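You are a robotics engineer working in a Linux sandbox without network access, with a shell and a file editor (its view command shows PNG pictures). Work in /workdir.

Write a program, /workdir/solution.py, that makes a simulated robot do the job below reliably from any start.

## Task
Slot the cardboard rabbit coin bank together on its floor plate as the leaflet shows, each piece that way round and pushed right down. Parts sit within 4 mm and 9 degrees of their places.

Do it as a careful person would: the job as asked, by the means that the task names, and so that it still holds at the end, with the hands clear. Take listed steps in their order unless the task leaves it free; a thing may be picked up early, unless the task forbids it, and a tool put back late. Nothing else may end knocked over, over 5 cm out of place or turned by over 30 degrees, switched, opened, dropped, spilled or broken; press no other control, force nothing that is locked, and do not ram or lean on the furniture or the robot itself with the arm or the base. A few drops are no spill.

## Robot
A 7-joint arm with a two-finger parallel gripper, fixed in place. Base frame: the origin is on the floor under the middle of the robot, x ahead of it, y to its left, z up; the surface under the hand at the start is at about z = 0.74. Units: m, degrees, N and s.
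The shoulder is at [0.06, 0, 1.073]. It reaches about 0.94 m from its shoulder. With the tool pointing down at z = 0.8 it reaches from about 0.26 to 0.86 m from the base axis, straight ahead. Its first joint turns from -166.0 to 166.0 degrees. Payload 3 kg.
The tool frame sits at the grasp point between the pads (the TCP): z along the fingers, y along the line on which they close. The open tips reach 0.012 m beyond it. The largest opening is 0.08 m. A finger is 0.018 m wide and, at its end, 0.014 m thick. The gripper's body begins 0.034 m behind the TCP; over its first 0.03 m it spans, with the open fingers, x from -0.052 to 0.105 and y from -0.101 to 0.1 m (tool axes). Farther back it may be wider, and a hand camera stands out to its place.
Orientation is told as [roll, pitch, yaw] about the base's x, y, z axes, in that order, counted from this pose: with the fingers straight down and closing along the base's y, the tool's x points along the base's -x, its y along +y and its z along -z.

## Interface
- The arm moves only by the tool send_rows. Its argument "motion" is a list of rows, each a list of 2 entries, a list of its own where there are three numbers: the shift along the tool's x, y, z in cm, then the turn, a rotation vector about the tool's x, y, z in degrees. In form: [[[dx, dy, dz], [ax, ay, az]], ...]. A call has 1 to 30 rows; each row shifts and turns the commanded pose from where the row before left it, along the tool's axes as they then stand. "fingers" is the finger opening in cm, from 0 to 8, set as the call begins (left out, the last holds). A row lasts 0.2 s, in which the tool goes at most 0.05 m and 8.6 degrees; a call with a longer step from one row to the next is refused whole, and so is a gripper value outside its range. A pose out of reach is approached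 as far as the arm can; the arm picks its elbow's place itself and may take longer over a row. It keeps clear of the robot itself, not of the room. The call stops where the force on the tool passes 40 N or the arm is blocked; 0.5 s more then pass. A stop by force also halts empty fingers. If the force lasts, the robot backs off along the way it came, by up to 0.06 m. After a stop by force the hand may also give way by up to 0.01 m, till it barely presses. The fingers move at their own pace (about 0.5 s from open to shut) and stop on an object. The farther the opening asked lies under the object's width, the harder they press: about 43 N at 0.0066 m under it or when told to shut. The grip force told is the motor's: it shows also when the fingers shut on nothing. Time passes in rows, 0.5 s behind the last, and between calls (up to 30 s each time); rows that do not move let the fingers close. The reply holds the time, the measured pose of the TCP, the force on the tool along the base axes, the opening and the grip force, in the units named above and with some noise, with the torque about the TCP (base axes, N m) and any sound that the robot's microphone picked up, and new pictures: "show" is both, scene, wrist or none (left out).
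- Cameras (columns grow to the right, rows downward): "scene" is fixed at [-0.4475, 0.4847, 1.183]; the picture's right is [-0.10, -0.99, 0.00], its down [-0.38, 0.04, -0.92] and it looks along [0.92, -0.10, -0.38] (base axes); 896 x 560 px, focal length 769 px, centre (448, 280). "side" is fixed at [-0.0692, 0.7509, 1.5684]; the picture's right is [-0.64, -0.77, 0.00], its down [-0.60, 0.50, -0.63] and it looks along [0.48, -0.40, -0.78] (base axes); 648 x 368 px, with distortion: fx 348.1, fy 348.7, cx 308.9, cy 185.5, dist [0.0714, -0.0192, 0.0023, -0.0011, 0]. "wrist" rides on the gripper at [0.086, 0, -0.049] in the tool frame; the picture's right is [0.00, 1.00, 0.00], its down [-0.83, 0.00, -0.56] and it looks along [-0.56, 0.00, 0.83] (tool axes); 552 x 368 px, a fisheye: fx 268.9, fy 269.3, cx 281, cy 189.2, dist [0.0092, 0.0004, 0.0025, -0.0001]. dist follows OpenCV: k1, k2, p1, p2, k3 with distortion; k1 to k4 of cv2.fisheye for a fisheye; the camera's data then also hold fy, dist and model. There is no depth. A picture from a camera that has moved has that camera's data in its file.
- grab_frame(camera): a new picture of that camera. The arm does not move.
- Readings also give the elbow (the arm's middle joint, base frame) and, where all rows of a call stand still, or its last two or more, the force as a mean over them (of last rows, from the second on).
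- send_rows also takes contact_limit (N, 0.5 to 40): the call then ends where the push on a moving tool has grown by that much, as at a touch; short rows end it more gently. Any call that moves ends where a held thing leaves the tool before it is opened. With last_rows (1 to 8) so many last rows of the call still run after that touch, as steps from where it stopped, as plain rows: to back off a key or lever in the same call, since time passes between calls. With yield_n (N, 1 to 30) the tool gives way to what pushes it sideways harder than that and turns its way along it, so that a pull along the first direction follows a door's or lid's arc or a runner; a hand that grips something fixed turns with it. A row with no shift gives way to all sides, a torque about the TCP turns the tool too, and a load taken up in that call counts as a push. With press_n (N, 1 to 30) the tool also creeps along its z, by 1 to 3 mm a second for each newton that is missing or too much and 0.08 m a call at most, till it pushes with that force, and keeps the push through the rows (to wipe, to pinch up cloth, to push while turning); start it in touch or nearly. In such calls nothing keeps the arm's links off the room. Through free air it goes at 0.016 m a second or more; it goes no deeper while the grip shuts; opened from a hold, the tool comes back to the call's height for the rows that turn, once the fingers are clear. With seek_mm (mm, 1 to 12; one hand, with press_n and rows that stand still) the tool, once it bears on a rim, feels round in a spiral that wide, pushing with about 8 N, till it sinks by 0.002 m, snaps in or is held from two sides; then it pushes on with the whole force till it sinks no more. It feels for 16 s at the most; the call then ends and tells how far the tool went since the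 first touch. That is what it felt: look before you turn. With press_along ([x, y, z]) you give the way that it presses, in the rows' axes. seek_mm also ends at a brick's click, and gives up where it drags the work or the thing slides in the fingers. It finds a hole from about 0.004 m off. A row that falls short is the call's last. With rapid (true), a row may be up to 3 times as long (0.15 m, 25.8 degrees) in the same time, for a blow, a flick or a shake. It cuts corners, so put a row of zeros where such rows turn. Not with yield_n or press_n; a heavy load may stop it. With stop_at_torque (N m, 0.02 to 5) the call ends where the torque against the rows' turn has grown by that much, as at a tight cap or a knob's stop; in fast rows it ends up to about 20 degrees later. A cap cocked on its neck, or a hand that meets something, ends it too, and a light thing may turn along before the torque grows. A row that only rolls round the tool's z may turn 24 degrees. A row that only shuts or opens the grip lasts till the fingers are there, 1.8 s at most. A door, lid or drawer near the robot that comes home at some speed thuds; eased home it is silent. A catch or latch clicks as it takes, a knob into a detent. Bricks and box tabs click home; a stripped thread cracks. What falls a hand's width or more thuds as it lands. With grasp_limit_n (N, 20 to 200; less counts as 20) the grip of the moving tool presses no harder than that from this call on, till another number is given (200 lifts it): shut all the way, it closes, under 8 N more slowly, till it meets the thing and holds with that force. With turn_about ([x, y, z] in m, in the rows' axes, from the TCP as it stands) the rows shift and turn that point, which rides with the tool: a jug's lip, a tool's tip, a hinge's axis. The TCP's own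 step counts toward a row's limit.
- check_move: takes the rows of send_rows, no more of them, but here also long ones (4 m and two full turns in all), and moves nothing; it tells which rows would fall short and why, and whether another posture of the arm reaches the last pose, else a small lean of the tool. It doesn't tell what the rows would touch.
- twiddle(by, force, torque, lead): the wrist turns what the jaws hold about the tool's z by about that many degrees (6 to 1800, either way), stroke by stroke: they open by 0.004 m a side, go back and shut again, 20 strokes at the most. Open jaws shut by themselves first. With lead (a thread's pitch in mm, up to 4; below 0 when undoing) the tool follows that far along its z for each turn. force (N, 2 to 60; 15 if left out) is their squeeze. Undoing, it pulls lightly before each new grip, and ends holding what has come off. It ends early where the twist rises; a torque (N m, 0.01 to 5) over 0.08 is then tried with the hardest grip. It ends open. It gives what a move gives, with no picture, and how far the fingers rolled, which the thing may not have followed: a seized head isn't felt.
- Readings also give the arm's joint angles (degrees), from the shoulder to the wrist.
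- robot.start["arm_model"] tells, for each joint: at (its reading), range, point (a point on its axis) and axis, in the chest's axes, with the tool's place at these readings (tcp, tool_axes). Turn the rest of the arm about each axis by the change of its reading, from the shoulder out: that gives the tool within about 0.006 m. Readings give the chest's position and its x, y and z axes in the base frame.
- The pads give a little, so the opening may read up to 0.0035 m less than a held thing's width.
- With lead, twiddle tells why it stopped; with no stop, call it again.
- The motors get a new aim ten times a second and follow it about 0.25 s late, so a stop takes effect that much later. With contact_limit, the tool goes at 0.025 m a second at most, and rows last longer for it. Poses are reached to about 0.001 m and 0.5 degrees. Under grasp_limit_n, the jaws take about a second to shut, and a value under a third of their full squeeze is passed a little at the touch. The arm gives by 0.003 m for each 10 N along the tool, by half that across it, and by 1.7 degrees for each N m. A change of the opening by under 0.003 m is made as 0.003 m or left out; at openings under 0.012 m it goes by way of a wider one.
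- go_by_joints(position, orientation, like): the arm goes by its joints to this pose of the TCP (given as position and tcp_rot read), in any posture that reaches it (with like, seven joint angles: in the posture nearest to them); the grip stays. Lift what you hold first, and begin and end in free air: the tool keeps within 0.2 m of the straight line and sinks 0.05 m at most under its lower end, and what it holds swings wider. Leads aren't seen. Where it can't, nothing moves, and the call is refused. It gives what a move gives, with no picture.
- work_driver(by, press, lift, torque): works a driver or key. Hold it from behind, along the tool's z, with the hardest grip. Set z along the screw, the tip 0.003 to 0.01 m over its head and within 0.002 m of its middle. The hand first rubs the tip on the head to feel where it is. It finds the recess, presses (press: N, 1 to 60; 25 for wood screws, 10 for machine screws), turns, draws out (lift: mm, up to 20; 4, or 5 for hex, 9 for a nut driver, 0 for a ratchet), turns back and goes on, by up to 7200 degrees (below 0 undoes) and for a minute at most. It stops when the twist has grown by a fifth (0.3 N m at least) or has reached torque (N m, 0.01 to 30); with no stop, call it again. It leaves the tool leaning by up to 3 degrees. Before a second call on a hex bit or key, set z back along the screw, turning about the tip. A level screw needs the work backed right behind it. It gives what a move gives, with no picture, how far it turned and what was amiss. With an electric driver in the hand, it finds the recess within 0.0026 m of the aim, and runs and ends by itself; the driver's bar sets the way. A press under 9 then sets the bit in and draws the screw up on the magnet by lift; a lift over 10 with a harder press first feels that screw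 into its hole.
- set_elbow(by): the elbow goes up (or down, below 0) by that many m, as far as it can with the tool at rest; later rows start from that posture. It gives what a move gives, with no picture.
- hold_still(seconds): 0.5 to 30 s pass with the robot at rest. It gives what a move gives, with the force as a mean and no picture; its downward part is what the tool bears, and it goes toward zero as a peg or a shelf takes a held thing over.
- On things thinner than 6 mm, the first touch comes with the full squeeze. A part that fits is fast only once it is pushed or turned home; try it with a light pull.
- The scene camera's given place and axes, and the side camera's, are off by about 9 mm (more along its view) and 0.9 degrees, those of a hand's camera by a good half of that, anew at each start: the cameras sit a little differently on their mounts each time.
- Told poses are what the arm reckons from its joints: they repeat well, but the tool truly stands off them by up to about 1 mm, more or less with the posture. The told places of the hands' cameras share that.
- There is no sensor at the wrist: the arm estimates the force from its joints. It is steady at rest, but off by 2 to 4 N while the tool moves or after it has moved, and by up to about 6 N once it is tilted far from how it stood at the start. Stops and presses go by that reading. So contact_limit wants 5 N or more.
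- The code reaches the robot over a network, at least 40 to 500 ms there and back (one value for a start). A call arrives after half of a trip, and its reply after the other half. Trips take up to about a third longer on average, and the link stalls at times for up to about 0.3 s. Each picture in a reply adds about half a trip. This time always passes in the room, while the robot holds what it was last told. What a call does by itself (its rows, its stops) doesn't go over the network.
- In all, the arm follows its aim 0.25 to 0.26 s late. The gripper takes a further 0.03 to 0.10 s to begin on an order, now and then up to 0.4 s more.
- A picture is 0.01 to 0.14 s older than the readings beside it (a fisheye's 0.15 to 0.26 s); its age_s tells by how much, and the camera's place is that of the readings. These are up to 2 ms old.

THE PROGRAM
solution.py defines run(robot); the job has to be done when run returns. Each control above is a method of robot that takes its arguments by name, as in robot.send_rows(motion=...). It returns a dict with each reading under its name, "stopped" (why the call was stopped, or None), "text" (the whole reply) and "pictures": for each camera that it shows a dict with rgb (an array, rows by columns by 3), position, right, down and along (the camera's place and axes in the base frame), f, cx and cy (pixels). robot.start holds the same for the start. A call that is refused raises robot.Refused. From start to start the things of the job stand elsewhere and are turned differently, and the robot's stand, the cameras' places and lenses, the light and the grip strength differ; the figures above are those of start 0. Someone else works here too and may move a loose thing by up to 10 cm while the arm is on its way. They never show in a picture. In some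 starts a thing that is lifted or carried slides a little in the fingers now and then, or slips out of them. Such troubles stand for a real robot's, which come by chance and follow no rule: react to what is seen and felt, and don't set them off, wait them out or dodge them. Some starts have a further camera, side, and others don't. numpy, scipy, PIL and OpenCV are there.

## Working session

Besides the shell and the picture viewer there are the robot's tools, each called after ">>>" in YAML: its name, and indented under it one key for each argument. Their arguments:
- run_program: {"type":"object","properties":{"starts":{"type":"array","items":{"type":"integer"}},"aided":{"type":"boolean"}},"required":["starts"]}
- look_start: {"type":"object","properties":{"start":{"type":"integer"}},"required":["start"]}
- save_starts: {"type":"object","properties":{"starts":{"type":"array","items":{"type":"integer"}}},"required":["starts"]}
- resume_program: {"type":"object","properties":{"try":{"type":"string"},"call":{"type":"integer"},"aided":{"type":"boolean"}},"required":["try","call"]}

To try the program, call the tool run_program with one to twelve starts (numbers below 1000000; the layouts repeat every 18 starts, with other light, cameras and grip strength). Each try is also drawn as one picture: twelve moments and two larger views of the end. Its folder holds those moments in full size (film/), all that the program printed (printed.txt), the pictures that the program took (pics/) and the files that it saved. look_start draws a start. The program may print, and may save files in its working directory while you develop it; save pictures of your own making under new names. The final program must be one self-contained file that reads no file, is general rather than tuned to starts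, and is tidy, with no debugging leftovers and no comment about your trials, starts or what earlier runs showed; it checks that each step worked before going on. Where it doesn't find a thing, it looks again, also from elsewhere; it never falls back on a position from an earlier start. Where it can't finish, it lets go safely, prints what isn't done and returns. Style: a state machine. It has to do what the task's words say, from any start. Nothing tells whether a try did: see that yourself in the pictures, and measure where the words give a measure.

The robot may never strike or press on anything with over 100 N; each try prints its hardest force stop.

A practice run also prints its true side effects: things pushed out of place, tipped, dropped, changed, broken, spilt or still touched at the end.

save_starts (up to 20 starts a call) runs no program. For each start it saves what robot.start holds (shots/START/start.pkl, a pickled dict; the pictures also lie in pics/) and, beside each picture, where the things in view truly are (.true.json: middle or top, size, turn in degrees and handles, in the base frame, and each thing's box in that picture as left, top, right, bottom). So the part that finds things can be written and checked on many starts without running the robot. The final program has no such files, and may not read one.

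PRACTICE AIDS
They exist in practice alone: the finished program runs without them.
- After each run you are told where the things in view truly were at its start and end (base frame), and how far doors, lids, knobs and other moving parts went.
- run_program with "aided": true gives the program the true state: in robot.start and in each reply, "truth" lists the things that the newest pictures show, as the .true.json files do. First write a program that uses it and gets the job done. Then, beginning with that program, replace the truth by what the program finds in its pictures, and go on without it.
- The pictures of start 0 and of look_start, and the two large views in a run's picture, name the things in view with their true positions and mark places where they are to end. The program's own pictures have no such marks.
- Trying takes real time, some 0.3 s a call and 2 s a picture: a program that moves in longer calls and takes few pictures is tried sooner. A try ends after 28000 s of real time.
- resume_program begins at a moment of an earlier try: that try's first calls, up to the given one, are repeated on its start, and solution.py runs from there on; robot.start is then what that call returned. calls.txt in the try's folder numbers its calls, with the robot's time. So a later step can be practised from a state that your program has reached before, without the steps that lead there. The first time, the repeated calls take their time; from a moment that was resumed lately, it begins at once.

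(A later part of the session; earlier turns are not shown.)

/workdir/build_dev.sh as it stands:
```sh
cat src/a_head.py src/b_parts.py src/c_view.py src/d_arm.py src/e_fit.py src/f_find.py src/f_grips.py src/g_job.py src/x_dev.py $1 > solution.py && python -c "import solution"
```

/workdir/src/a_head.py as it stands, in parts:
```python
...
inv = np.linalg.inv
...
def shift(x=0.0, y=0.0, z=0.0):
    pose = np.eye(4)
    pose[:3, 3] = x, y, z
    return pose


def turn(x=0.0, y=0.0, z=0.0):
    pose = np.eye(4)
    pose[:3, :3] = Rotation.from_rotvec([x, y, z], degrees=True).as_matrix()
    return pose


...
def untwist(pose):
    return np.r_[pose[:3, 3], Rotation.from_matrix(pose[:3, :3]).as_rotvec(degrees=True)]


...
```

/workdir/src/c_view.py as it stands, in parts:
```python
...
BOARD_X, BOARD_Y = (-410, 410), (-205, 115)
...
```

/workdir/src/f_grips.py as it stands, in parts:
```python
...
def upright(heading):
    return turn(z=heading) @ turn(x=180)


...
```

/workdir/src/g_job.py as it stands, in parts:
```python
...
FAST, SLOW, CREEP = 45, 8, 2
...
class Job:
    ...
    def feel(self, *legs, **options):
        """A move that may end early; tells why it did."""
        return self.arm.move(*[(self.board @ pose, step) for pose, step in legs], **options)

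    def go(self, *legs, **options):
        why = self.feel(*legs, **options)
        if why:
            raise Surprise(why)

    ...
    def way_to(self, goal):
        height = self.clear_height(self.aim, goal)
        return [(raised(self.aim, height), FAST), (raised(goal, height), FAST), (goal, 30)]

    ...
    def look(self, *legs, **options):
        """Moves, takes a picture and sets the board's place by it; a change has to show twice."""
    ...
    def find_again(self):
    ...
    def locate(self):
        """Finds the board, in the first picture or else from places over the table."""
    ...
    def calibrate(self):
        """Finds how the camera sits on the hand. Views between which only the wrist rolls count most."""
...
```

View /workdir/v/x.png

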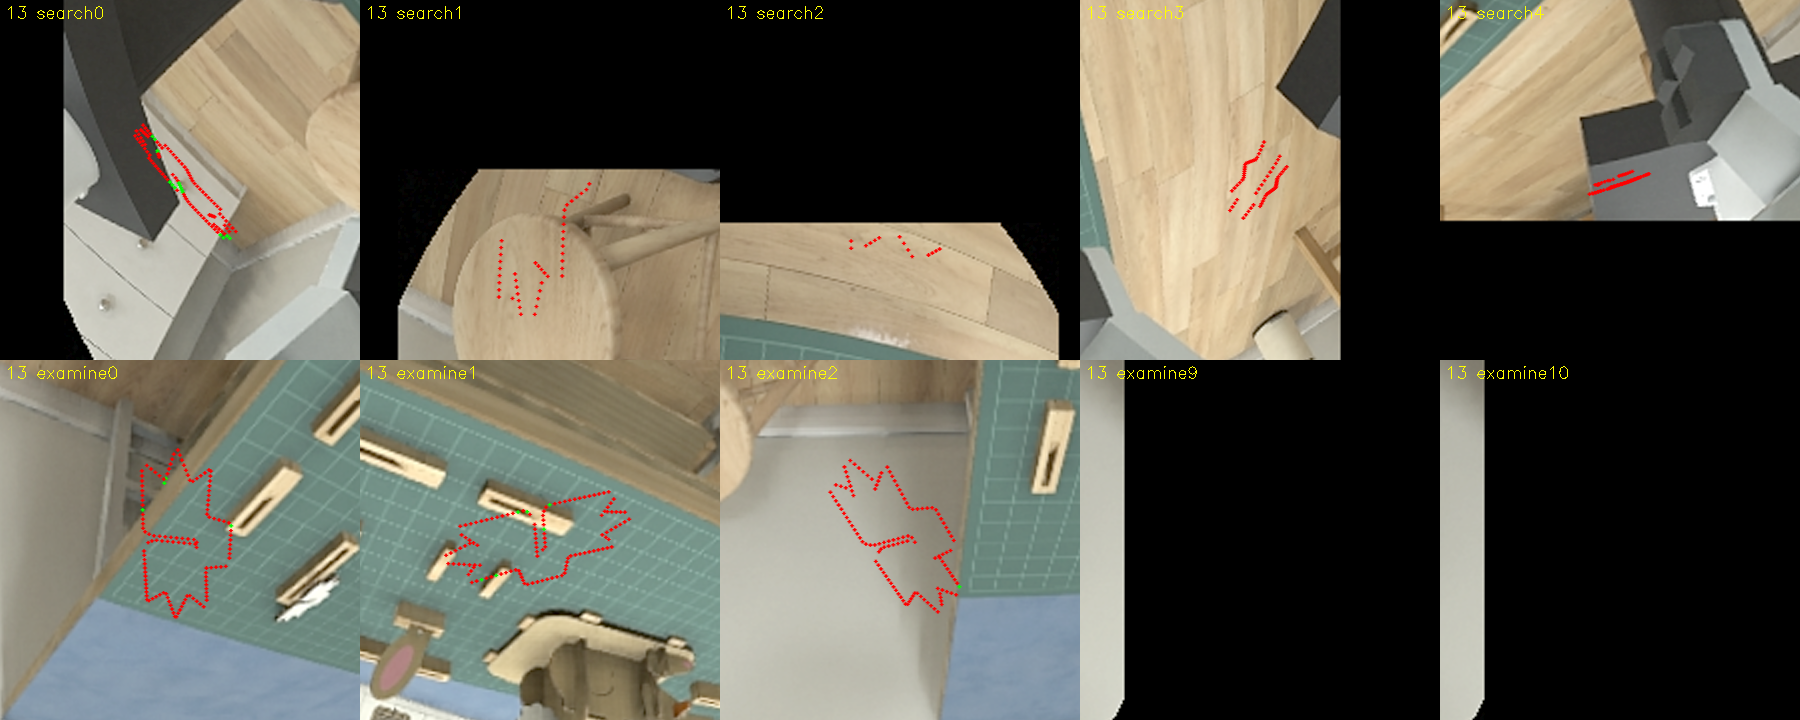

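```bash
cd /workdir && cat runs/012_start20/printed.txt | cut -c1-200 | tail -14; grep -A14 "== draw_nearer" runs/013_start112/log.txt | cut -c1-170; grep -A14 "== push_back" runs/013_start112/log.txt | cut -c1-170;  grep -B6 -A6 "'fingers': 0, .*STOP" runs/013_start112/log.txt | cut -c1-150; grep -h -A9 "== push_back" runs/01[01]_*/log.txt | grep -c STOP
```

```text
7 two 0 [] 0.0032 23.1
7 deep 0 [] 0.0032 22.5
pull 15 ok [-0.7  7.9 -0.3] [  0.6 -16.8   1.7] [  0.5 -17.4  -0.2]
stops 15 stop [-0.4 -1.4  0.1] [-0.7 15.4 -0.2] [-0.2 15.9 -0. ]
pull 15 ok [-0.3  8.2  0.7] [ -0.8 -17.2   1.6] [ -0.2 -17.2   0. ]
edge 15 stop [-0.2 -0.8 -1. ] [-0.6  0.3  0. ] [-0.4 -0.   0. ]
pull 25 ok [0.7 9.1 1.3] [ -0.9 -16.9   2.4] [  0.1 -17.   -0. ]
stops 25 stop [ 0.  -0.1 -0. ] [ 0.6 12.8  0.2] [ 0.  11.9  0. ]
pull 25 ok [0.7 8.6 1.9] [  0.5 -17.5   1.9] [  0.4 -17.9  -0. ]
edge 25 ok [ 0.9 -7.8  2.6] [ 0.  17.   0.5] [-0.4 16.3 -0. ]
pull 38 ok [0.1 7.4 0.1] [  0.1 -17.7   1.6] [  0.3 -18.1  -0.1]
stops 38 ok [-0.5 -6.3 -1.2] [ 0.2 17.7  0.7] [-0.3 16.9  0. ]
pull 38 ok [0.8 7.5 1.8] [ -0.4 -17.2   2.2] [  0.1 -17.6  -0.1]
edge 38 ok [-1.1 -9.3  2.4] [ 0.5 16.8  0.2] [-0.6 16.   0.1]
== draw_nearer 
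   call 11 {'show': 'wrist', 'fingers': 8} t 21.0 F [2.9, 0.3, 1.8] w 0.0799 0.0 j [43.3, 66.3, 8.8, 55.2, -9.2, 59.4, 6.7]  
   pic -1 draw_nearer0
   call 8 {'contact_limit': 10} t 23.2 F [2.3, 0.5, 1.7] w 0.0799 0.0 j [43.6, 70.1, 8.6, 52.6, -9.3, 58.1, 6.6]  
   call 27 {} t 29.2 F [6.0, 7.1, 0.4] w 0.0799 0.0 j [41.7, 56.8, 8.7, 77.8, -10.0, 45.8, 8.5]  
   call 5 {} t 30.7 F [2.6, 1.1, 0.4] w 0.0799 0.0 j [41.5, 54.7, 9.1, 77.1, -9.6, 49.0, 8.3]  
   call 11 {'show': 'wrist'} t 33.5 F [1.5, 0.8, 0.1] w 0.0799 0.1 j [35.4, 5.8, 14.2, 126.2, -1.7, 48.2, 5.7]  
   pic -1 draw_nearer1
== survey 
   call 15 {'show': 'wrist', 'fingers': 8} t 37.6 F [1.3, 0.1, 0.5] w 0.0799 0.1 j [34.4, 40.6, -2.7, 77.5, 2.4, 62.3, 76.1]  
   pic -1 survey0
   call 16 {'show': 'wrist', 'fingers': 8} t 41.5 F [1.6, 1.7, 0.7] w 0.0799 0.0 j [23.8, 45.7, 9.6, 63.5, -12.2, 95.2, -11.5]  
   pic -1 survey1
   call 8 {'show': 'wrist', 'fingers': 8} t 43.7 F [2.7, 1.2, 1.7] w 0.0799 0.0 j [13.4, 21.7, 13.8, 112.9, -4.2, 39.0, -15.9]  
   pic -1 survey2
== push_back 
   call 16 {'show': 'wrist', 'fingers': 8} t 660.2 F [2.0, 0.3, 0.0] w 0.0799 0.1 j [31.2, 18.9, 15.5, 148.6, -19.6, 14.3, 19.9]  
   pic -1 push_back0
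   call 8 {'contact_limit': 10} t 662.4 F [0.8, -0.3, -0.1] w 0.0799 0.0 j [36.1, 24.5, 9.9, 146.8, -23.9, 9.9, 24.0]  
   call 26 {} t 665.9 F [-1.4, -2.9, 0.1] w 0.0799 0.1 j [34.9, 26.1, 11.4, 142.7, -22.5, 13.0, 22.3] STOP stopped in row 15: the force on the tool passed its limit at 40
   call 5 {} t 667.4 F [2.5, 0.1, -1.3] w 0.0799 0.0 j [31.7, 20.3, 15.2, 145.7, -19.4, 15.8, 20.0]  
   call 10 {'show': 'wrist'} t 670.0 F [0.1, -0.4, -1.2] w 0.0799 0.2 j [23.6, -2.8, 26.2, 133.7, 1.9, 48.8, 3.6]  
   pic -1 push_back1
   call 11 {'show': 'wrist', 'fingers': 8} t 673.1 F [2.2, -0.4, -0.3] w 0.0799 0.0 j [30.1, 20.6, 16.5, 145.9, -21.4, 15.4, 21.3]  
   pic -1 push_back2
   call 8 {'contact_limit': 10} t 675.4 F [0.8, 0.1, 0.0] w 0.0799 0.0 j [33.7, 25.9, 11.9, 143.9, -25.0, 11.9, 24.1]  
   call 19 {} t 677.5 F [0.9, -0.1, 0.4] w 0.0799 0.1 j [33.3, 26.9, 12.5, 141.9, -24.4, 13.4, 23.4] STOP stopped in row 8: the force on the tool passed its limit at 40 N
   call 5 {} t 679.0 F [0.9, -0.4, -0.9] w 0.0799 0.0 j [29.8, 20.9, 16.7, 145.1, -20.9, 16.3, 20.8]  
   call 10 {'show': 'wrist'} t 681.6 F [1.2, -1.0, 0.8] w 0.0799 0.0 j [20.9, -0.1, 28.7, 130.6, 0.5, 49.5, 4.4]  
   pic -1 push_back3
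== plan carrot
== grasp carrot
   grip span 4.0 tool [-266.6  -79.1   31.4   33.1   -0.2  176.9] aside None
   call 20 {'show': 'wrist', 'fingers': 1.55} t 439.9 F [0.1, 0.3, -1.8] w 0.0152 0.1 j [84.7, 39.1, -14.3, 107.9, 53.6, 34.8, 74.3]  
   pic 10 grasp0
   call 5 {'contact_limit': 10} t 441.5 F [3.7, -0.6, -0.2] w 0.0152 0.0 j [84.2, 42.1, -13.0, 105.7, 54.6, 33.6, 73.8]  
   call 1 {'fingers': 0, 'grasp_limit_n': 200} t 442.3 F [1.9, -0.3, -0.8] w 0.005 0.3 j [84.3, 42.3, -13.2, 105.4, 54.0, 34.4, 74.5] STOP stopped in 
   call 1 {'fingers': 1.55} t 443.1 F [1.7, 0.7, -1.5] w 0.0158 0.0 j [84.3, 42.3, -13.2, 105.4, 54.0, 34.4, 74.4]  
   call 1 {'contact_limit': 10} t 443.8 F [3.0, 0.3, -3.0] w 0.0158 0.0 j [84.1, 41.9, -12.9, 106.0, 54.6, 33.7, 73.7]  
   call 1 {'fingers': 0, 'grasp_limit_n': 200} t 444.8 F [2.4, 0.5, -1.1] w 0.0033 39.8 j [84.2, 41.8, -13.0, 106.0, 54.5, 33.7, 73.8]  
== carry carrot
   call 25 {'show': 'wrist'} t 450.4 F [1.7, -0.5, 1.5] w 0.0033 39.7 j [63.5, 51.6, -16.0, 67.5, 14.1, 85.1, 2.4]  
   pic 10 carry0
3
```

```bash
cd /workdir && cat > src/x_exp5.py <<'E'

class Exp(Dev):
    def run(s):
        s.locate(); s.calibrate(); s.board_at_start=s.board
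        def slide(edge,height,by,step,lean=0,x=0,opening=8):
            way=np.sign(by)
            touch=shift(x,edge,height)@turn(x=lean)@upright(-90)@shift(9*way,0,-12)
            behind=shift(y=-7*way)@touch
            s.look(*s.way_to(shift(z=30)@behind),fingers=opening); s.go((behind,4),contact_limit=10); n=0
            while n<8 and s.feel((shift(y=by+2.5*way)@touch,step)): n+=1
            F=inv(s.board)[:3,:3]@s.arm.reading['wrist_force']; j=s.arm.reading['joint angles'][5]
            off=shift(y=-7*way)@s.aim; s.go((off,SLOW),(shift(z=30)@off,SLOW)); s.find_again()
            return n,F,j,untwist(inv(s.board)@s.board_at_start)[[0,1,5]]
        for name,a in (('plain',(-4.5,2)),('slow',(-4.5,1)),('high',(-2.5,2)),('lean+',(-3.5,2,20)),('lean-',(-3.5,2,-15)),('fast',(-3.5,5)),('shut',(-3.5,2,0,0,0))):
            p=slide(73,2.5,-(40-s.drawn),2)
            print(name,p[0],*slide(BOARD_Y[0],a[0],s.drawn,*a[1:]))
MAKE=Exp
E
sh build_dev.sh src/x_exp5.py; python - <<'E'
import cv2
im=cv2.imread('/workdir/runs/013_start101/film.png'); print(im.shape); h=im.shape[0]; cv2.imwrite('/workdir/v/x.png',im[int(h*.55):])
E
```

```text
(1000, 1280, 3)
```

>>> run_program:
  starts: [112]

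```text
start 112: the program ran to its end; ended at 255 s after 91 calls; force stops 16, the hardest at 40 N; side effects: none; picture: runs/014_start112/film.png
truly, at the start (base frame, m): rabbit flank middle [0.447, 0.703, 0.789], turned -45.0 degrees; rabbit flank middle [0.344, 0.805, 0.789], turned -45.0 degrees; rabbit chest middle [0.705, 0.445, 0.804], turned -45.0 degrees; rabbit rump middle [0.804, 0.346, 0.797], turned -45.0 degrees; hind foot middle [0.291, 0.519, 0.763], turned -45.0 degrees; hind foot middle [0.221, 0.59, 0.763], turned -45.0 degrees; rabbit tail middle [0.348, 0.575, 0.771], turned -45.0 degrees; front paw middle [0.518, 0.293, 0.768], turned -45.0 degrees; front paw middle [0.581, 0.229, 0.768], turned -45.0 degrees; rabbit carrot middle [0.256, 0.667, 0.763], turned -45.0 degrees; rabbit muzzle middle [0.394, 0.643, 0.788], turned -45.0 degrees; rabbit face middle [0.305, 0.731, 0.783], turned -45.0 degrees; whisker piece middle [0.666, 0.257, 0.765], turned -45.0 degrees; rabbit ear middle [0.648, 0.388, 0.793], turned -45.0 degrees; rabbit ear middle [0.708, 0.328, 0.793], turned -45.0 degrees; slotted rabbit back middle [0.578, 0.346, 0.759], turned -45.0 degrees
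truly, at the end (base frame, m): rabbit flank middle [0.446, 0.703, 0.789], turned -45.0 degrees; rabbit flank middle [0.343, 0.805, 0.789], turned -45.0 degrees; rabbit chest middle [0.705, 0.445, 0.804], turned -45.0 degrees; rabbit rump middle [0.804, 0.346, 0.797], turned -45.0 degrees; hind foot middle [0.291, 0.519, 0.763], turned -45.0 degrees; hind foot middle [0.22, 0.59, 0.763], turned -44.0 degrees; rabbit tail middle [0.348, 0.576, 0.771], turned -45.0 degrees; front paw middle [0.518, 0.294, 0.768], turned -45.0 degrees; front paw middle [0.581, 0.23, 0.768], turned -46.0 degrees; rabbit carrot middle [0.255, 0.668, 0.763], turned -45.0 degrees; rabbit muzzle middle [0.393, 0.644, 0.788], turned -45.0 degrees; rabbit face middle [0.304, 0.731, 0.783], turned -45.0 degrees; whisker piece middle [0.666, 0.258, 0.765], turned -45.0 degrees; rabbit ear middle [0.648, 0.389, 0.793], turned -45.0 degrees; rabbit ear middle [0.708, 0.329, 0.793], turned -45.0 degrees; slotted rabbit back middle [0.582, 0.354, 0.759], turned -44.0 degrees
plain 0 3 [ 2.4 -9.8  4.8] 14.8 [-0.4 -0.5  0.2]
slow 0 4 [ 0.7 -7.2  3.3] 15.0 [ 0.3  0.6 -0.1]
high 0 3 [ 0.9 -6.6  0.2] 15.6 [ 0.7 -0.3 -0.3]
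lean+ 0 1 [ 1.2 -9.6 11. ] 15.6 [-0.   1.6 -0.3]
lean- 0 0 [ 1.  -6.7  5.5] 47.2 [ 0.1 -0.7  0. ]
fast 0 1 [-0.5 -4.2  2.2] 24.6 [ 0.3 -0.6 -0. ]
shut 0 4 [ 1.  -7.4  2.1] 23.7 [ 0.8 -0.2 -0.1]
drawn -0.2 probes 0 t 254.9
```

View /workdir/v/x.png

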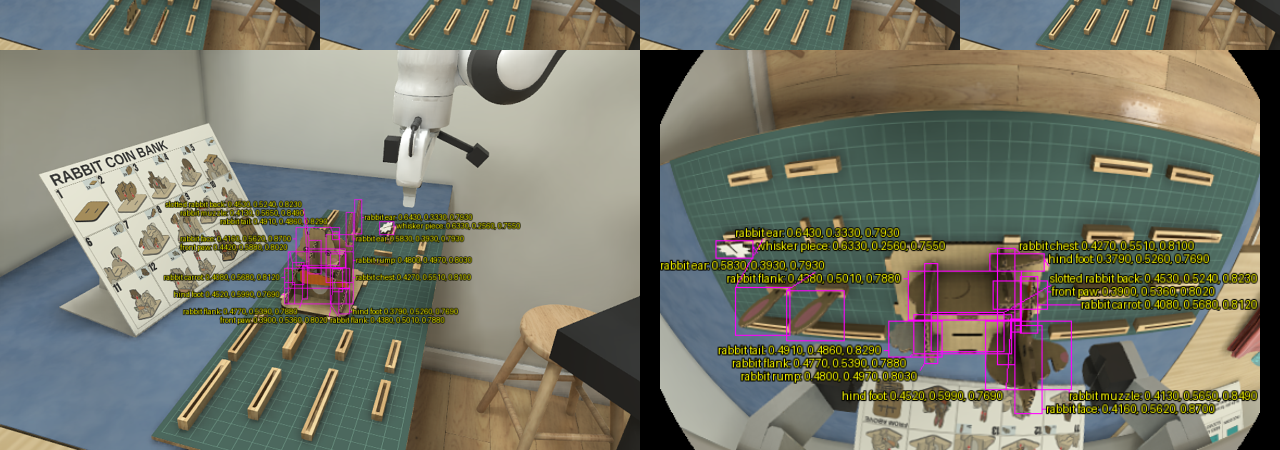

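```bash
cd /workdir; wc -l src/*.py; cat build_dev.sh; cat src/a_head.py src/b_parts.py
```

```text
   72 src/a_head.py
  207 src/b_parts.py
  190 src/c_view.py
  128 src/d_arm.py
   81 src/e_fit.py
  172 src/f_find.py
  112 src/f_grips.py
  532 src/g_job.py
   41 src/x_dev.py
   98 src/x_exp1.py
   57 src/x_exp2.py
   37 src/x_exp3.py
   35 src/x_exp4.py
   17 src/x_exp5.py
 1779 total
cat src/a_head.py src/b_parts.py src/c_view.py src/d_arm.py src/e_fit.py src/f_find.py src/f_grips.py src/g_job.py src/x_dev.py $1 > solution.py && python -c "import solution"
"""Slots the cardboard rabbit coin bank together on its floor plate.

Lengths are in mm and angles in degrees. Poses are 4x4 matrices. The board
frame has its origin on the gridded board under the middle of the floor plate,
x along the board (the rabbit looks toward -x), y away from the robot, z up.
A piece's own frame has its outline in the x-z plane.
"""
from collections import namedtuple
from contextlib import suppress
from copy import copy
from dataclasses import dataclass
from functools import cache
from itertools import islice, product

import cv2
import numpy as np
from scipy import ndimage
from scipy.spatial import ConvexHull
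from scipy.spatial.transform import Rotation

inv = np.linalg.inv
norm = np.linalg.norm


# ---------------------------------------------------------------- poses

def shift(x=0.0, y=0.0, z=0.0):
    pose = np.eye(4)
    pose[:3, 3] = x, y, z
    return pose


def turn(x=0.0, y=0.0, z=0.0):
    pose = np.eye(4)
    pose[:3, :3] = Rotation.from_rotvec([x, y, z], degrees=True).as_matrix()
    return pose


def twist(six):
    """The pose of a shift and a rotation vector."""
    return shift(*six[:3]) @ turn(*six[3:6])


def untwist(pose):
    return np.r_[pose[:3, 3], Rotation.from_matrix(pose[:3, :3]).as_rotvec(degrees=True)]


def apply(pose, points):
    return np.asarray(points, float) @ pose[:3, :3].T + pose[:3, 3]


def gap(a, b):
    """How far two poses lie apart: a length and an angle."""
    six = untwist(inv(a) @ b)
    return norm(six[:3]), norm(six[3:])


def unit(vectors):
    return vectors / np.maximum(norm(vectors, axis=-1, keepdims=True), 1e-9)


def solve(misfit, start, spread, scale=np.inf, rounds=5):
    """Robust least squares. Each unknown is drawn toward 0 as far as its `spread` is small."""
    x = np.array(start, float)
    for _ in range(rounds):
        off = misfit(x)
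        slope = np.stack([(misfit(x + step) - off) / 1e-3 for step in 1e-3 * np.eye(len(x))], 1)
        weighted = slope.T / (1 + (off / scale) ** 2)
        pull = 1 / np.square(spread, dtype=float) * np.ones(len(x))
        x -= np.linalg.solve(weighted @ slope + np.diag(pull), weighted @ off + pull * x)
    return x


# ---------------------------------------------------------------- the kit

CARD = 4.0
PLATE_HALF = (88, 65)
PLATE_TOP = 8.0
HOLDER_FLOOR = 2.0
RASTER, RASTER_REACH = 0.5, 130
FLAT = turn(x=-90)


Grip = namedtuple("Grip", "pose span")


def by_faces(x, z, lean=0, heading=0):
    """A grip across the card. The heading tells on which side the hand's camera is."""
    return Grip(shift(x, 0, z) @ turn(y=lean) @ turn(z=heading) @ turn(x=180), CARD)


class Slab:
    """A flat body with an outline."""

    def __init__(self, corners, thickness=CARD):
        self.corners, self.half = np.array(corners, float), thickness / 2
        self.raster = np.zeros((int(2 * RASTER_REACH / RASTER),) * 2, np.uint8)
        cv2.fillPoly(self.raster, [np.int32(16 * (self.corners + RASTER_REACH) / RASTER)], 1, shift=4)
        points, tangents = [], []
        for a, b in zip(self.corners, np.roll(self.corners, -1, 0)):
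            count = round(norm(b - a) / 2)
            points += [a + (b - a) * (k + 0.5) / count for k in range(count)]
            tangents += [unit(b - a)] * count
        self.rim = np.insert(points, 1, 0, axis=1)
        self.along = np.insert(tangents, 1, 0, axis=1)
        self.outward = np.cross((0, 1, 0), self.along)
        steps = np.arange(-RASTER_REACH, RASTER_REACH, 6.0)
        grid = np.array(list(product(steps, [0], steps)))
        self.inside = grid[self.covers(grid)]
        self.ring = (self.rim + 4 * self.outward)[::2]
        self.ring = self.ring[~self.covers(self.ring)]
        self.centre = np.insert(np.argwhere(self.raster).mean(0)[::-1] * RASTER - RASTER_REACH, 1, 0)
        self.skin = np.vstack([points + (0, side * self.half, 0) for points in (self.rim, self.inside) for side in (-1, 1)])

    def covers(self, points):
        """Whether points of the slab's plane lie within its outline."""
        cells = np.clip(np.rint((points[..., ::2] + RASTER_REACH) / RASTER), 0, len(self.raster) - 1).astype(int)
        return self.raster[cells[..., 1], cells[..., 0]] > 0


def block(length, width, height, place):
    """A box that stands on a place, as a slab and its pose."""
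    corners = np.array([(-1, -1), (1, -1), (1, 1), (-1, 1)]) * (length / 2, width / 2)
    return Slab(corners, height), place @ shift(z=height / 2) @ FLAT


def cloud(bodies):
    """Points on the skins of bodies, each given as (slab, pose)."""
    return np.vstack([apply(pose, slab.skin) for slab, pose in bodies])


def overlap(slab, pose, bodies):
    """The share of a slab that lies inside other bodies."""
    inside = np.zeros(len(slab.inside), bool)
    for other, where in bodies:
        points = apply(inv(where) @ pose, slab.inside)
        inside |= other.covers(points) & (abs(points[:, 1]) < other.half + 1)
    return inside.mean()


class Kind(Slab):
    """A shape of the kit, which comes in a holder so high. `entry` is the height over its seat
    from which it may touch others on its way down. `way` leads to there, as shifts and turns
    from the seat along the board's axes. `drop` is how far short of the seat the hand has to stop."""

    def __init__(self, outline, mirrored=False, holder=16, grips=(), entry=0.0, way=None, drop=0.0):
        corners = np.array([pair.split(",") for pair in outline.split()], float)
        super().__init__(np.vstack([corners, corners[::-1] * (-1, 1)]) if mirrored else corners)
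        self.mirrored, self.holder, self.grips = mirrored, holder, grips
        self.entry, self.drop = entry, drop
        self.way = way or [(0, 0, entry + 30, 0, 0, 0)]


PLATE = Kind("64,-65 73,-63.2 81,-58 86.2,-50 88,-41 88,41 86.2,50 81,58 73,63.2 64,65", True)
FLANK = Kind(
    """-47,0 -20,0 -20,-5 -17.5,-7.5 17.5,-7.5 20,-5 20,0 45,0 48.3,0.5 51,2 56.5,7.5 60.5,14 63,21 64,29
    62.9,37 60.3,44 56.3,50.3 52.6,54 52,55.5 52,59 51,62.5 48.8,65 45.5,66 42,66 40.2,63 40.2,33 35.8,33
    35.8,63 34,66 10,66 10,70.5 8,73 -8,73 -10,70.5 -10,66 -34,66 -35.8,63 -35.8,33 -40.2,33 -40.2,63
    -42,66 -45,66 -48.5,65 -51,62.5 -52,59 -52,5 -51.3,2.5 -49.5,0.7""",
    grips=[by_faces(0, 48), by_faces(6, 47, 20), by_faces(20, 54, 40)], entry=7.5)
CHEST = Kind(
    """23,0 24.8,3 24.8,33 29.2,33 29.2,3 31,0 59,0 62,1.5 63,4 63,24 62,26.5 59,28 56,28 54.2,25 54.2,14
    49.8,14 49.8,25 48,28 46,28 46,60 44.5,63 41,64 39.2,61 39.2,51 34.8,51 34.8,61 33,64 31,64 31,68 27,72
    14,72 14,106 12.5,109 10,110 4,110 2.2,107 2.2,95""",
    True, grips=[by_faces(0, 85)], entry=66)
RUMP = Kind(
    """23,0 24.8,3 24.8,33 29.2,33 29.2,3 31,0 39,0 42,1.5 43,4 43,52 42,63 39.3,71.5 35.3,79 29.5,85.7
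    22.5,90.7 14.5,94 4,96 2.2,93 2.2,85.3""",
    True, grips=[by_faces(0, 81), by_faces(0, 81, -20), by_faces(-8, 80, -40)], entry=66)
BACK = Kind(
    "10.2,-24.8 10.2,-29 34,-29 35.5,-27.5 35.5,27.5 34,29 10.2,29 10.2,24.8",
    True, holder=10, grips=[Grip(inv(FLAT) @ shift(-22, 0, z) @ turn(y=180), 58) for z in (10, 10.8)],
    way=[(0, 0, 58, 0, 20, 0), (0, 0, 22, 0, 20, 0), (0, -1.5, 20, 0, 0, 0), (0, -1.5, 16, -7, 0, 0),
         (0, -1.5, 6, -7, 0, 0), (0, 0.8, 6, -7, 0, 0), (0, 0.8, 3, 0, 0, 0)])
TAIL = Kind(
    """-2.2,0 2.2,0 2.2,-19.8 4,-23 7.1,-22.9 8.4,-23.6 9.2,-26.1 11.1,-28.5 13.9,-29.7 16.1,-29.7 18.7,-28.5
    21.1,-30.3 24.9,-31.5 27.7,-30.8 29.7,-28.8 30.6,-26.1 33.9,-26.3 36.9,-25.1 38.9,-22.5 39.4,-19.8
    38.7,-16.8 41.1,-15.1 42.7,-11.3 41.4,-7.1 38.7,-4.9 39.4,-2.3 38.9,0.9 36.9,3.5 33.9,4.7 30.6,4.4
    29.6,7.2 27.4,9.2 24.9,9.7 22.1,9.1 19.4,7.5 15.2,7.5 14.6,9.2 13.6,11.2 11.7,12 -8.1,12 -10.1,11.2
    -11,9.2 -11,-11.5 -10.1,-13.6 -8.1,-14.5 -4,-14.5 -2.2,-11.5""",
    grips=[by_faces(25.5, 7.5, 30, 180)], entry=34)
FOOT = Kind(
    """-2.2,0 2.2,0 2.2,-11 4,-14 10.2,-14 12.5,-6.7 13.9,-0.2 13.7,3.8 12.2,7.3 9.5,10.5 6.2,12.5 2,13.8
    -2,13.8 -7,12.3 -13.5,10 -41,0.1 -44,-1.9 -45.8,-4.7 -45.7,-7.7 -43.8,-10.5 -40.5,-12.5 -36,-13.6
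    -31,-14 -4,-14 -2.2,-11""",
    holder=10, grips=[by_faces(-18.5, 13, -25)], entry=28)
PAW = Kind(
    """-2.2,0 2.2,0 2.2,-19 4,-22 7,-21.9 9.3,-20.9 10.6,-19.2 11,-17.2 11,10.3 10.3,12.8 8.8,14.3 6.5,15
    -20,15.6 -21.8,12.6 -21.8,2.8 -26.2,2.8 -26.2,12.6 -28,15.7 -30.5,15.8 -34.5,14.8 -37.7,12.6 -40,9
    -41,4.8 -40.8,0.8 -39.5,-2.7 -37,-5.7 -9.5,-21.3 -7,-21.9 -4,-22 -2.2,-19""",
    holder=10, grips=[by_faces(-29, 4), by_faces(-30, 10)], entry=35)
CARROT = Kind(
    """-39.2,0 -34.8,0 -34.8,-2.7 -33,-5.7 21.1,-10.5 24.6,-10 27.1,-8.5 28.9,-6.5 32.9,-6.5 34.8,-3.5 34.8,0
    39.2,0 39.2,-4 41,-7 43.6,-8.2 48.1,-9.6 53.6,-10.5 56.3,-10.2 57.7,-8.8 57.3,-7 55.1,-5 52.6,-3.5
    52.3,-2.5 53.1,-1.6 57.1,-0.2 58.7,1.8 57.1,3.9 53.1,5.3 52.3,6.3 52.8,7.3 55.4,8.8 57.5,11 57.9,12.7
    56.6,14 53.6,14.5 48.1,13.5 41.1,11.2 35.1,9.2 31.6,9.1 30.1,10 28.6,13.3 26.6,15.5 24.4,16.8 21.1,17.2
    4.6,14.8 -57.9,5.8 -60.4,4.3 -61.4,1.5 -60.4,-1.3 -57.9,-2.8 -46.9,-3.9 -46,-4.5 -45.9,-5.6 -41,-5.7
    -39.2,-2.7""",
    holder=10, grips=[by_faces(22, 19, 22, 180), by_faces(22, 19, 22)], entry=20, drop=6.5)
MUZZLE = Kind(
    """-2.2,0 2.2,0 2.2,-21.6 4,-24.6 12,-24.6 12,-20.1 13.4,-19.8 14.2,-19.1 18.7,-3.9 20.7,3.1 21.9,11.6
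    21.5,16.6 20.5,22.1 18.7,25.6 15.9,29.3 12.4,32.1 9.2,34.1 4.9,36.4 -0.1,37.8 -5.1,38.1 -10,37.1
    -11.8,34.1 -11.8,16.8 -16.2,16.8 -16.2,32.4 -17.9,35.1 -24.1,33.3 -34.1,29.3 -35.9,28.4 -37.8,25.8
    -37.8,9.9 -42.2,9.9 -42.2,22.6 -43.8,25.4 -48.1,24 -52.6,21.8 -55.9,18.8 -58.3,15.1 -59.5,11.1 -59.8,7.1
    -59.3,3.6 -57.9,-0.1 -55.6,-3.4 -52.1,-6.1 -48.1,-8 -31.1,-13.9 -19.6,-18.8 -15.1,-19.1 -13.8,-19.4
    -12.9,-21.4 -12.9,-35.9 -12.4,-37.6 -11.3,-38.7 -9.6,-39 -4,-39 -2.2,-35.9""",
    holder=20, grips=[by_faces(-15, 15)], entry=54)
FACE = Kind(
    """2.2,0 2.2,-26.4 4,-29.4 8.2,-29.3 16.2,-28.3 23.2,-26.4 30.2,-23.9 35.2,-20.7 38.2,-16.7 39.6,-13.2
    39.9,-10.7 39.2,-7.2 37.7,-4.7 34.2,-1.7 32.2,-0.2 31.7,1.3 31.7,6.3 31.2,11.3 30.2,14.8 28.2,18.8
    25.9,22.8 25.9,32.3 25.2,34.8 23.7,36.7 21.7,37.6 20,37.8 18.2,34.8 18.2,25.7 13.8,25.7 13.8,34.8 12,37.8""",
    True, grips=[by_faces(-17, 17), by_faces(17, 17)], entry=50)
WHISKERS = Kind(
    "2.2,0 2.2,-17 4,-20 29,-19.6 23,-12 36,-8 23,-3 29,4 10,3 8,12",
    True, holder=10, grips=[Grip(shift(z=8) @ turn(z=-90) @ turn(x=180), 58)], entry=37)
EAR = Kind(
    """-2.2,0 2.2,0 2.2,-19 4,-22 7.1,-22 9,-21.4 10,-19.4 10,4.4 13.8,11.2 17.2,20.6 19.4,30.6 20.2,40.6
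    19.9,49.4 18.8,56.2 17.2,61.2 14.9,65.6 12.1,68.1 9.1,69 5.9,68.1 2.5,65.6 -0.9,61.2 -3.8,55.6 -6.9,48.1
    -9.4,38.8 -10.5,29.4 -10.6,21.9 -10,10.6 -10,-19.1 -9.1,-21.2 -7.1,-22 -4,-22 -2.2,-19""",
    grips=[by_faces(7, 56)], entry=34)


STOPS = [block(18, 146, 7, shift(x=x)) for x in (-48, 48)] + [block(192, 18, 7, shift(y=y)) for y in (-36, 36)]


def middle(kind, pose):
    rim = apply(pose, kind.rim)
    return (rim.min(0) + rim.max(0)) / 2


def holder(kind, pose):
    """The holder in which a piece stands along the board, or on which the back lies."""
    size = (44, 40) if kind is BACK else (np.ptp(apply(pose, kind.rim)[:, 0]) + 11, 16)
    return block(*size, kind.holder, shift(*middle(kind, pose)[:2]))


def nearest_twin(kind, pose, reference):
    """Of the poses that a symmetric piece's outline cannot tell apart, the one turned least from a reference."""
    flips = [np.eye(4), turn(z=180), turn(x=180), turn(y=180)][:4 if kind is BACK else 2 if kind.mirrored else 1]
    return min((pose @ flip for flip in flips), key=lambda twin: gap(twin, reference)[1])


@dataclass(eq=False)
class Piece:
    """`seat` is where it belongs, `pose` where it was last seen; it slots into the pieces named in `into`."""
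    name: str
    kind: Kind
    seat: np.ndarray
    into: tuple = ()
    pose: np.ndarray = None
    seated: bool = False


def leaflet():
    """The floor plate and the pieces in the order of the leaflet's steps."""
    def at(x, y, z, yaw=0):
        return shift(x, y, PLATE_TOP + z) @ turn(z=yaw)

    flanks = ("far flank", "near flank")
    return [
        Piece("floor plate", PLATE, at(0, 0, -CARD / 2) @ FLAT, pose=at(0, 0, -CARD / 2) @ FLAT, seated=True),
        Piece("far flank", FLANK, at(0, 27, 0), ("floor plate",)),
        Piece("near flank", FLANK, at(0, -27, 0), ("floor plate",)),
        Piece("chest", CHEST, at(-38, 0, 0, -90), flanks),
        Piece("rump", RUMP, at(38, 0, 0, -90), flanks),
        Piece("back", BACK, at(0, 0, 68, 180) @ FLAT, flanks),
        Piece("tail", TAIL, at(38, 0, 85.3), ("rump",)),
        Piece("far foot", FOOT, at(-38, 52, 14), ("chest",)),
        Piece("near foot", FOOT, at(-38, -52, 14), ("chest",)),
        Piece("far paw", PAW, at(-38, 37, 51), ("chest",)),
        Piece("near paw", PAW, at(-38, -37, 51), ("chest",)),
        Piece("carrot", CARROT, at(-62, 0, 53.8, 90), ("far paw", "near paw")),
        Piece("muzzle", MUZZLE, at(-38, 0, 95), ("chest",)),
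        Piece("face", FACE, at(-52, 0, 111.8, -90), ("muzzle",)),
        Piece("whiskers", WHISKERS, at(-78, 0, 104.9, -90), ("muzzle",)),
        Piece("far ear", EAR, at(-52, 16, 137.5), ("face",)),
        Piece("near ear", EAR, at(-52, -16, 137.5), ("face",)),
    ]
```

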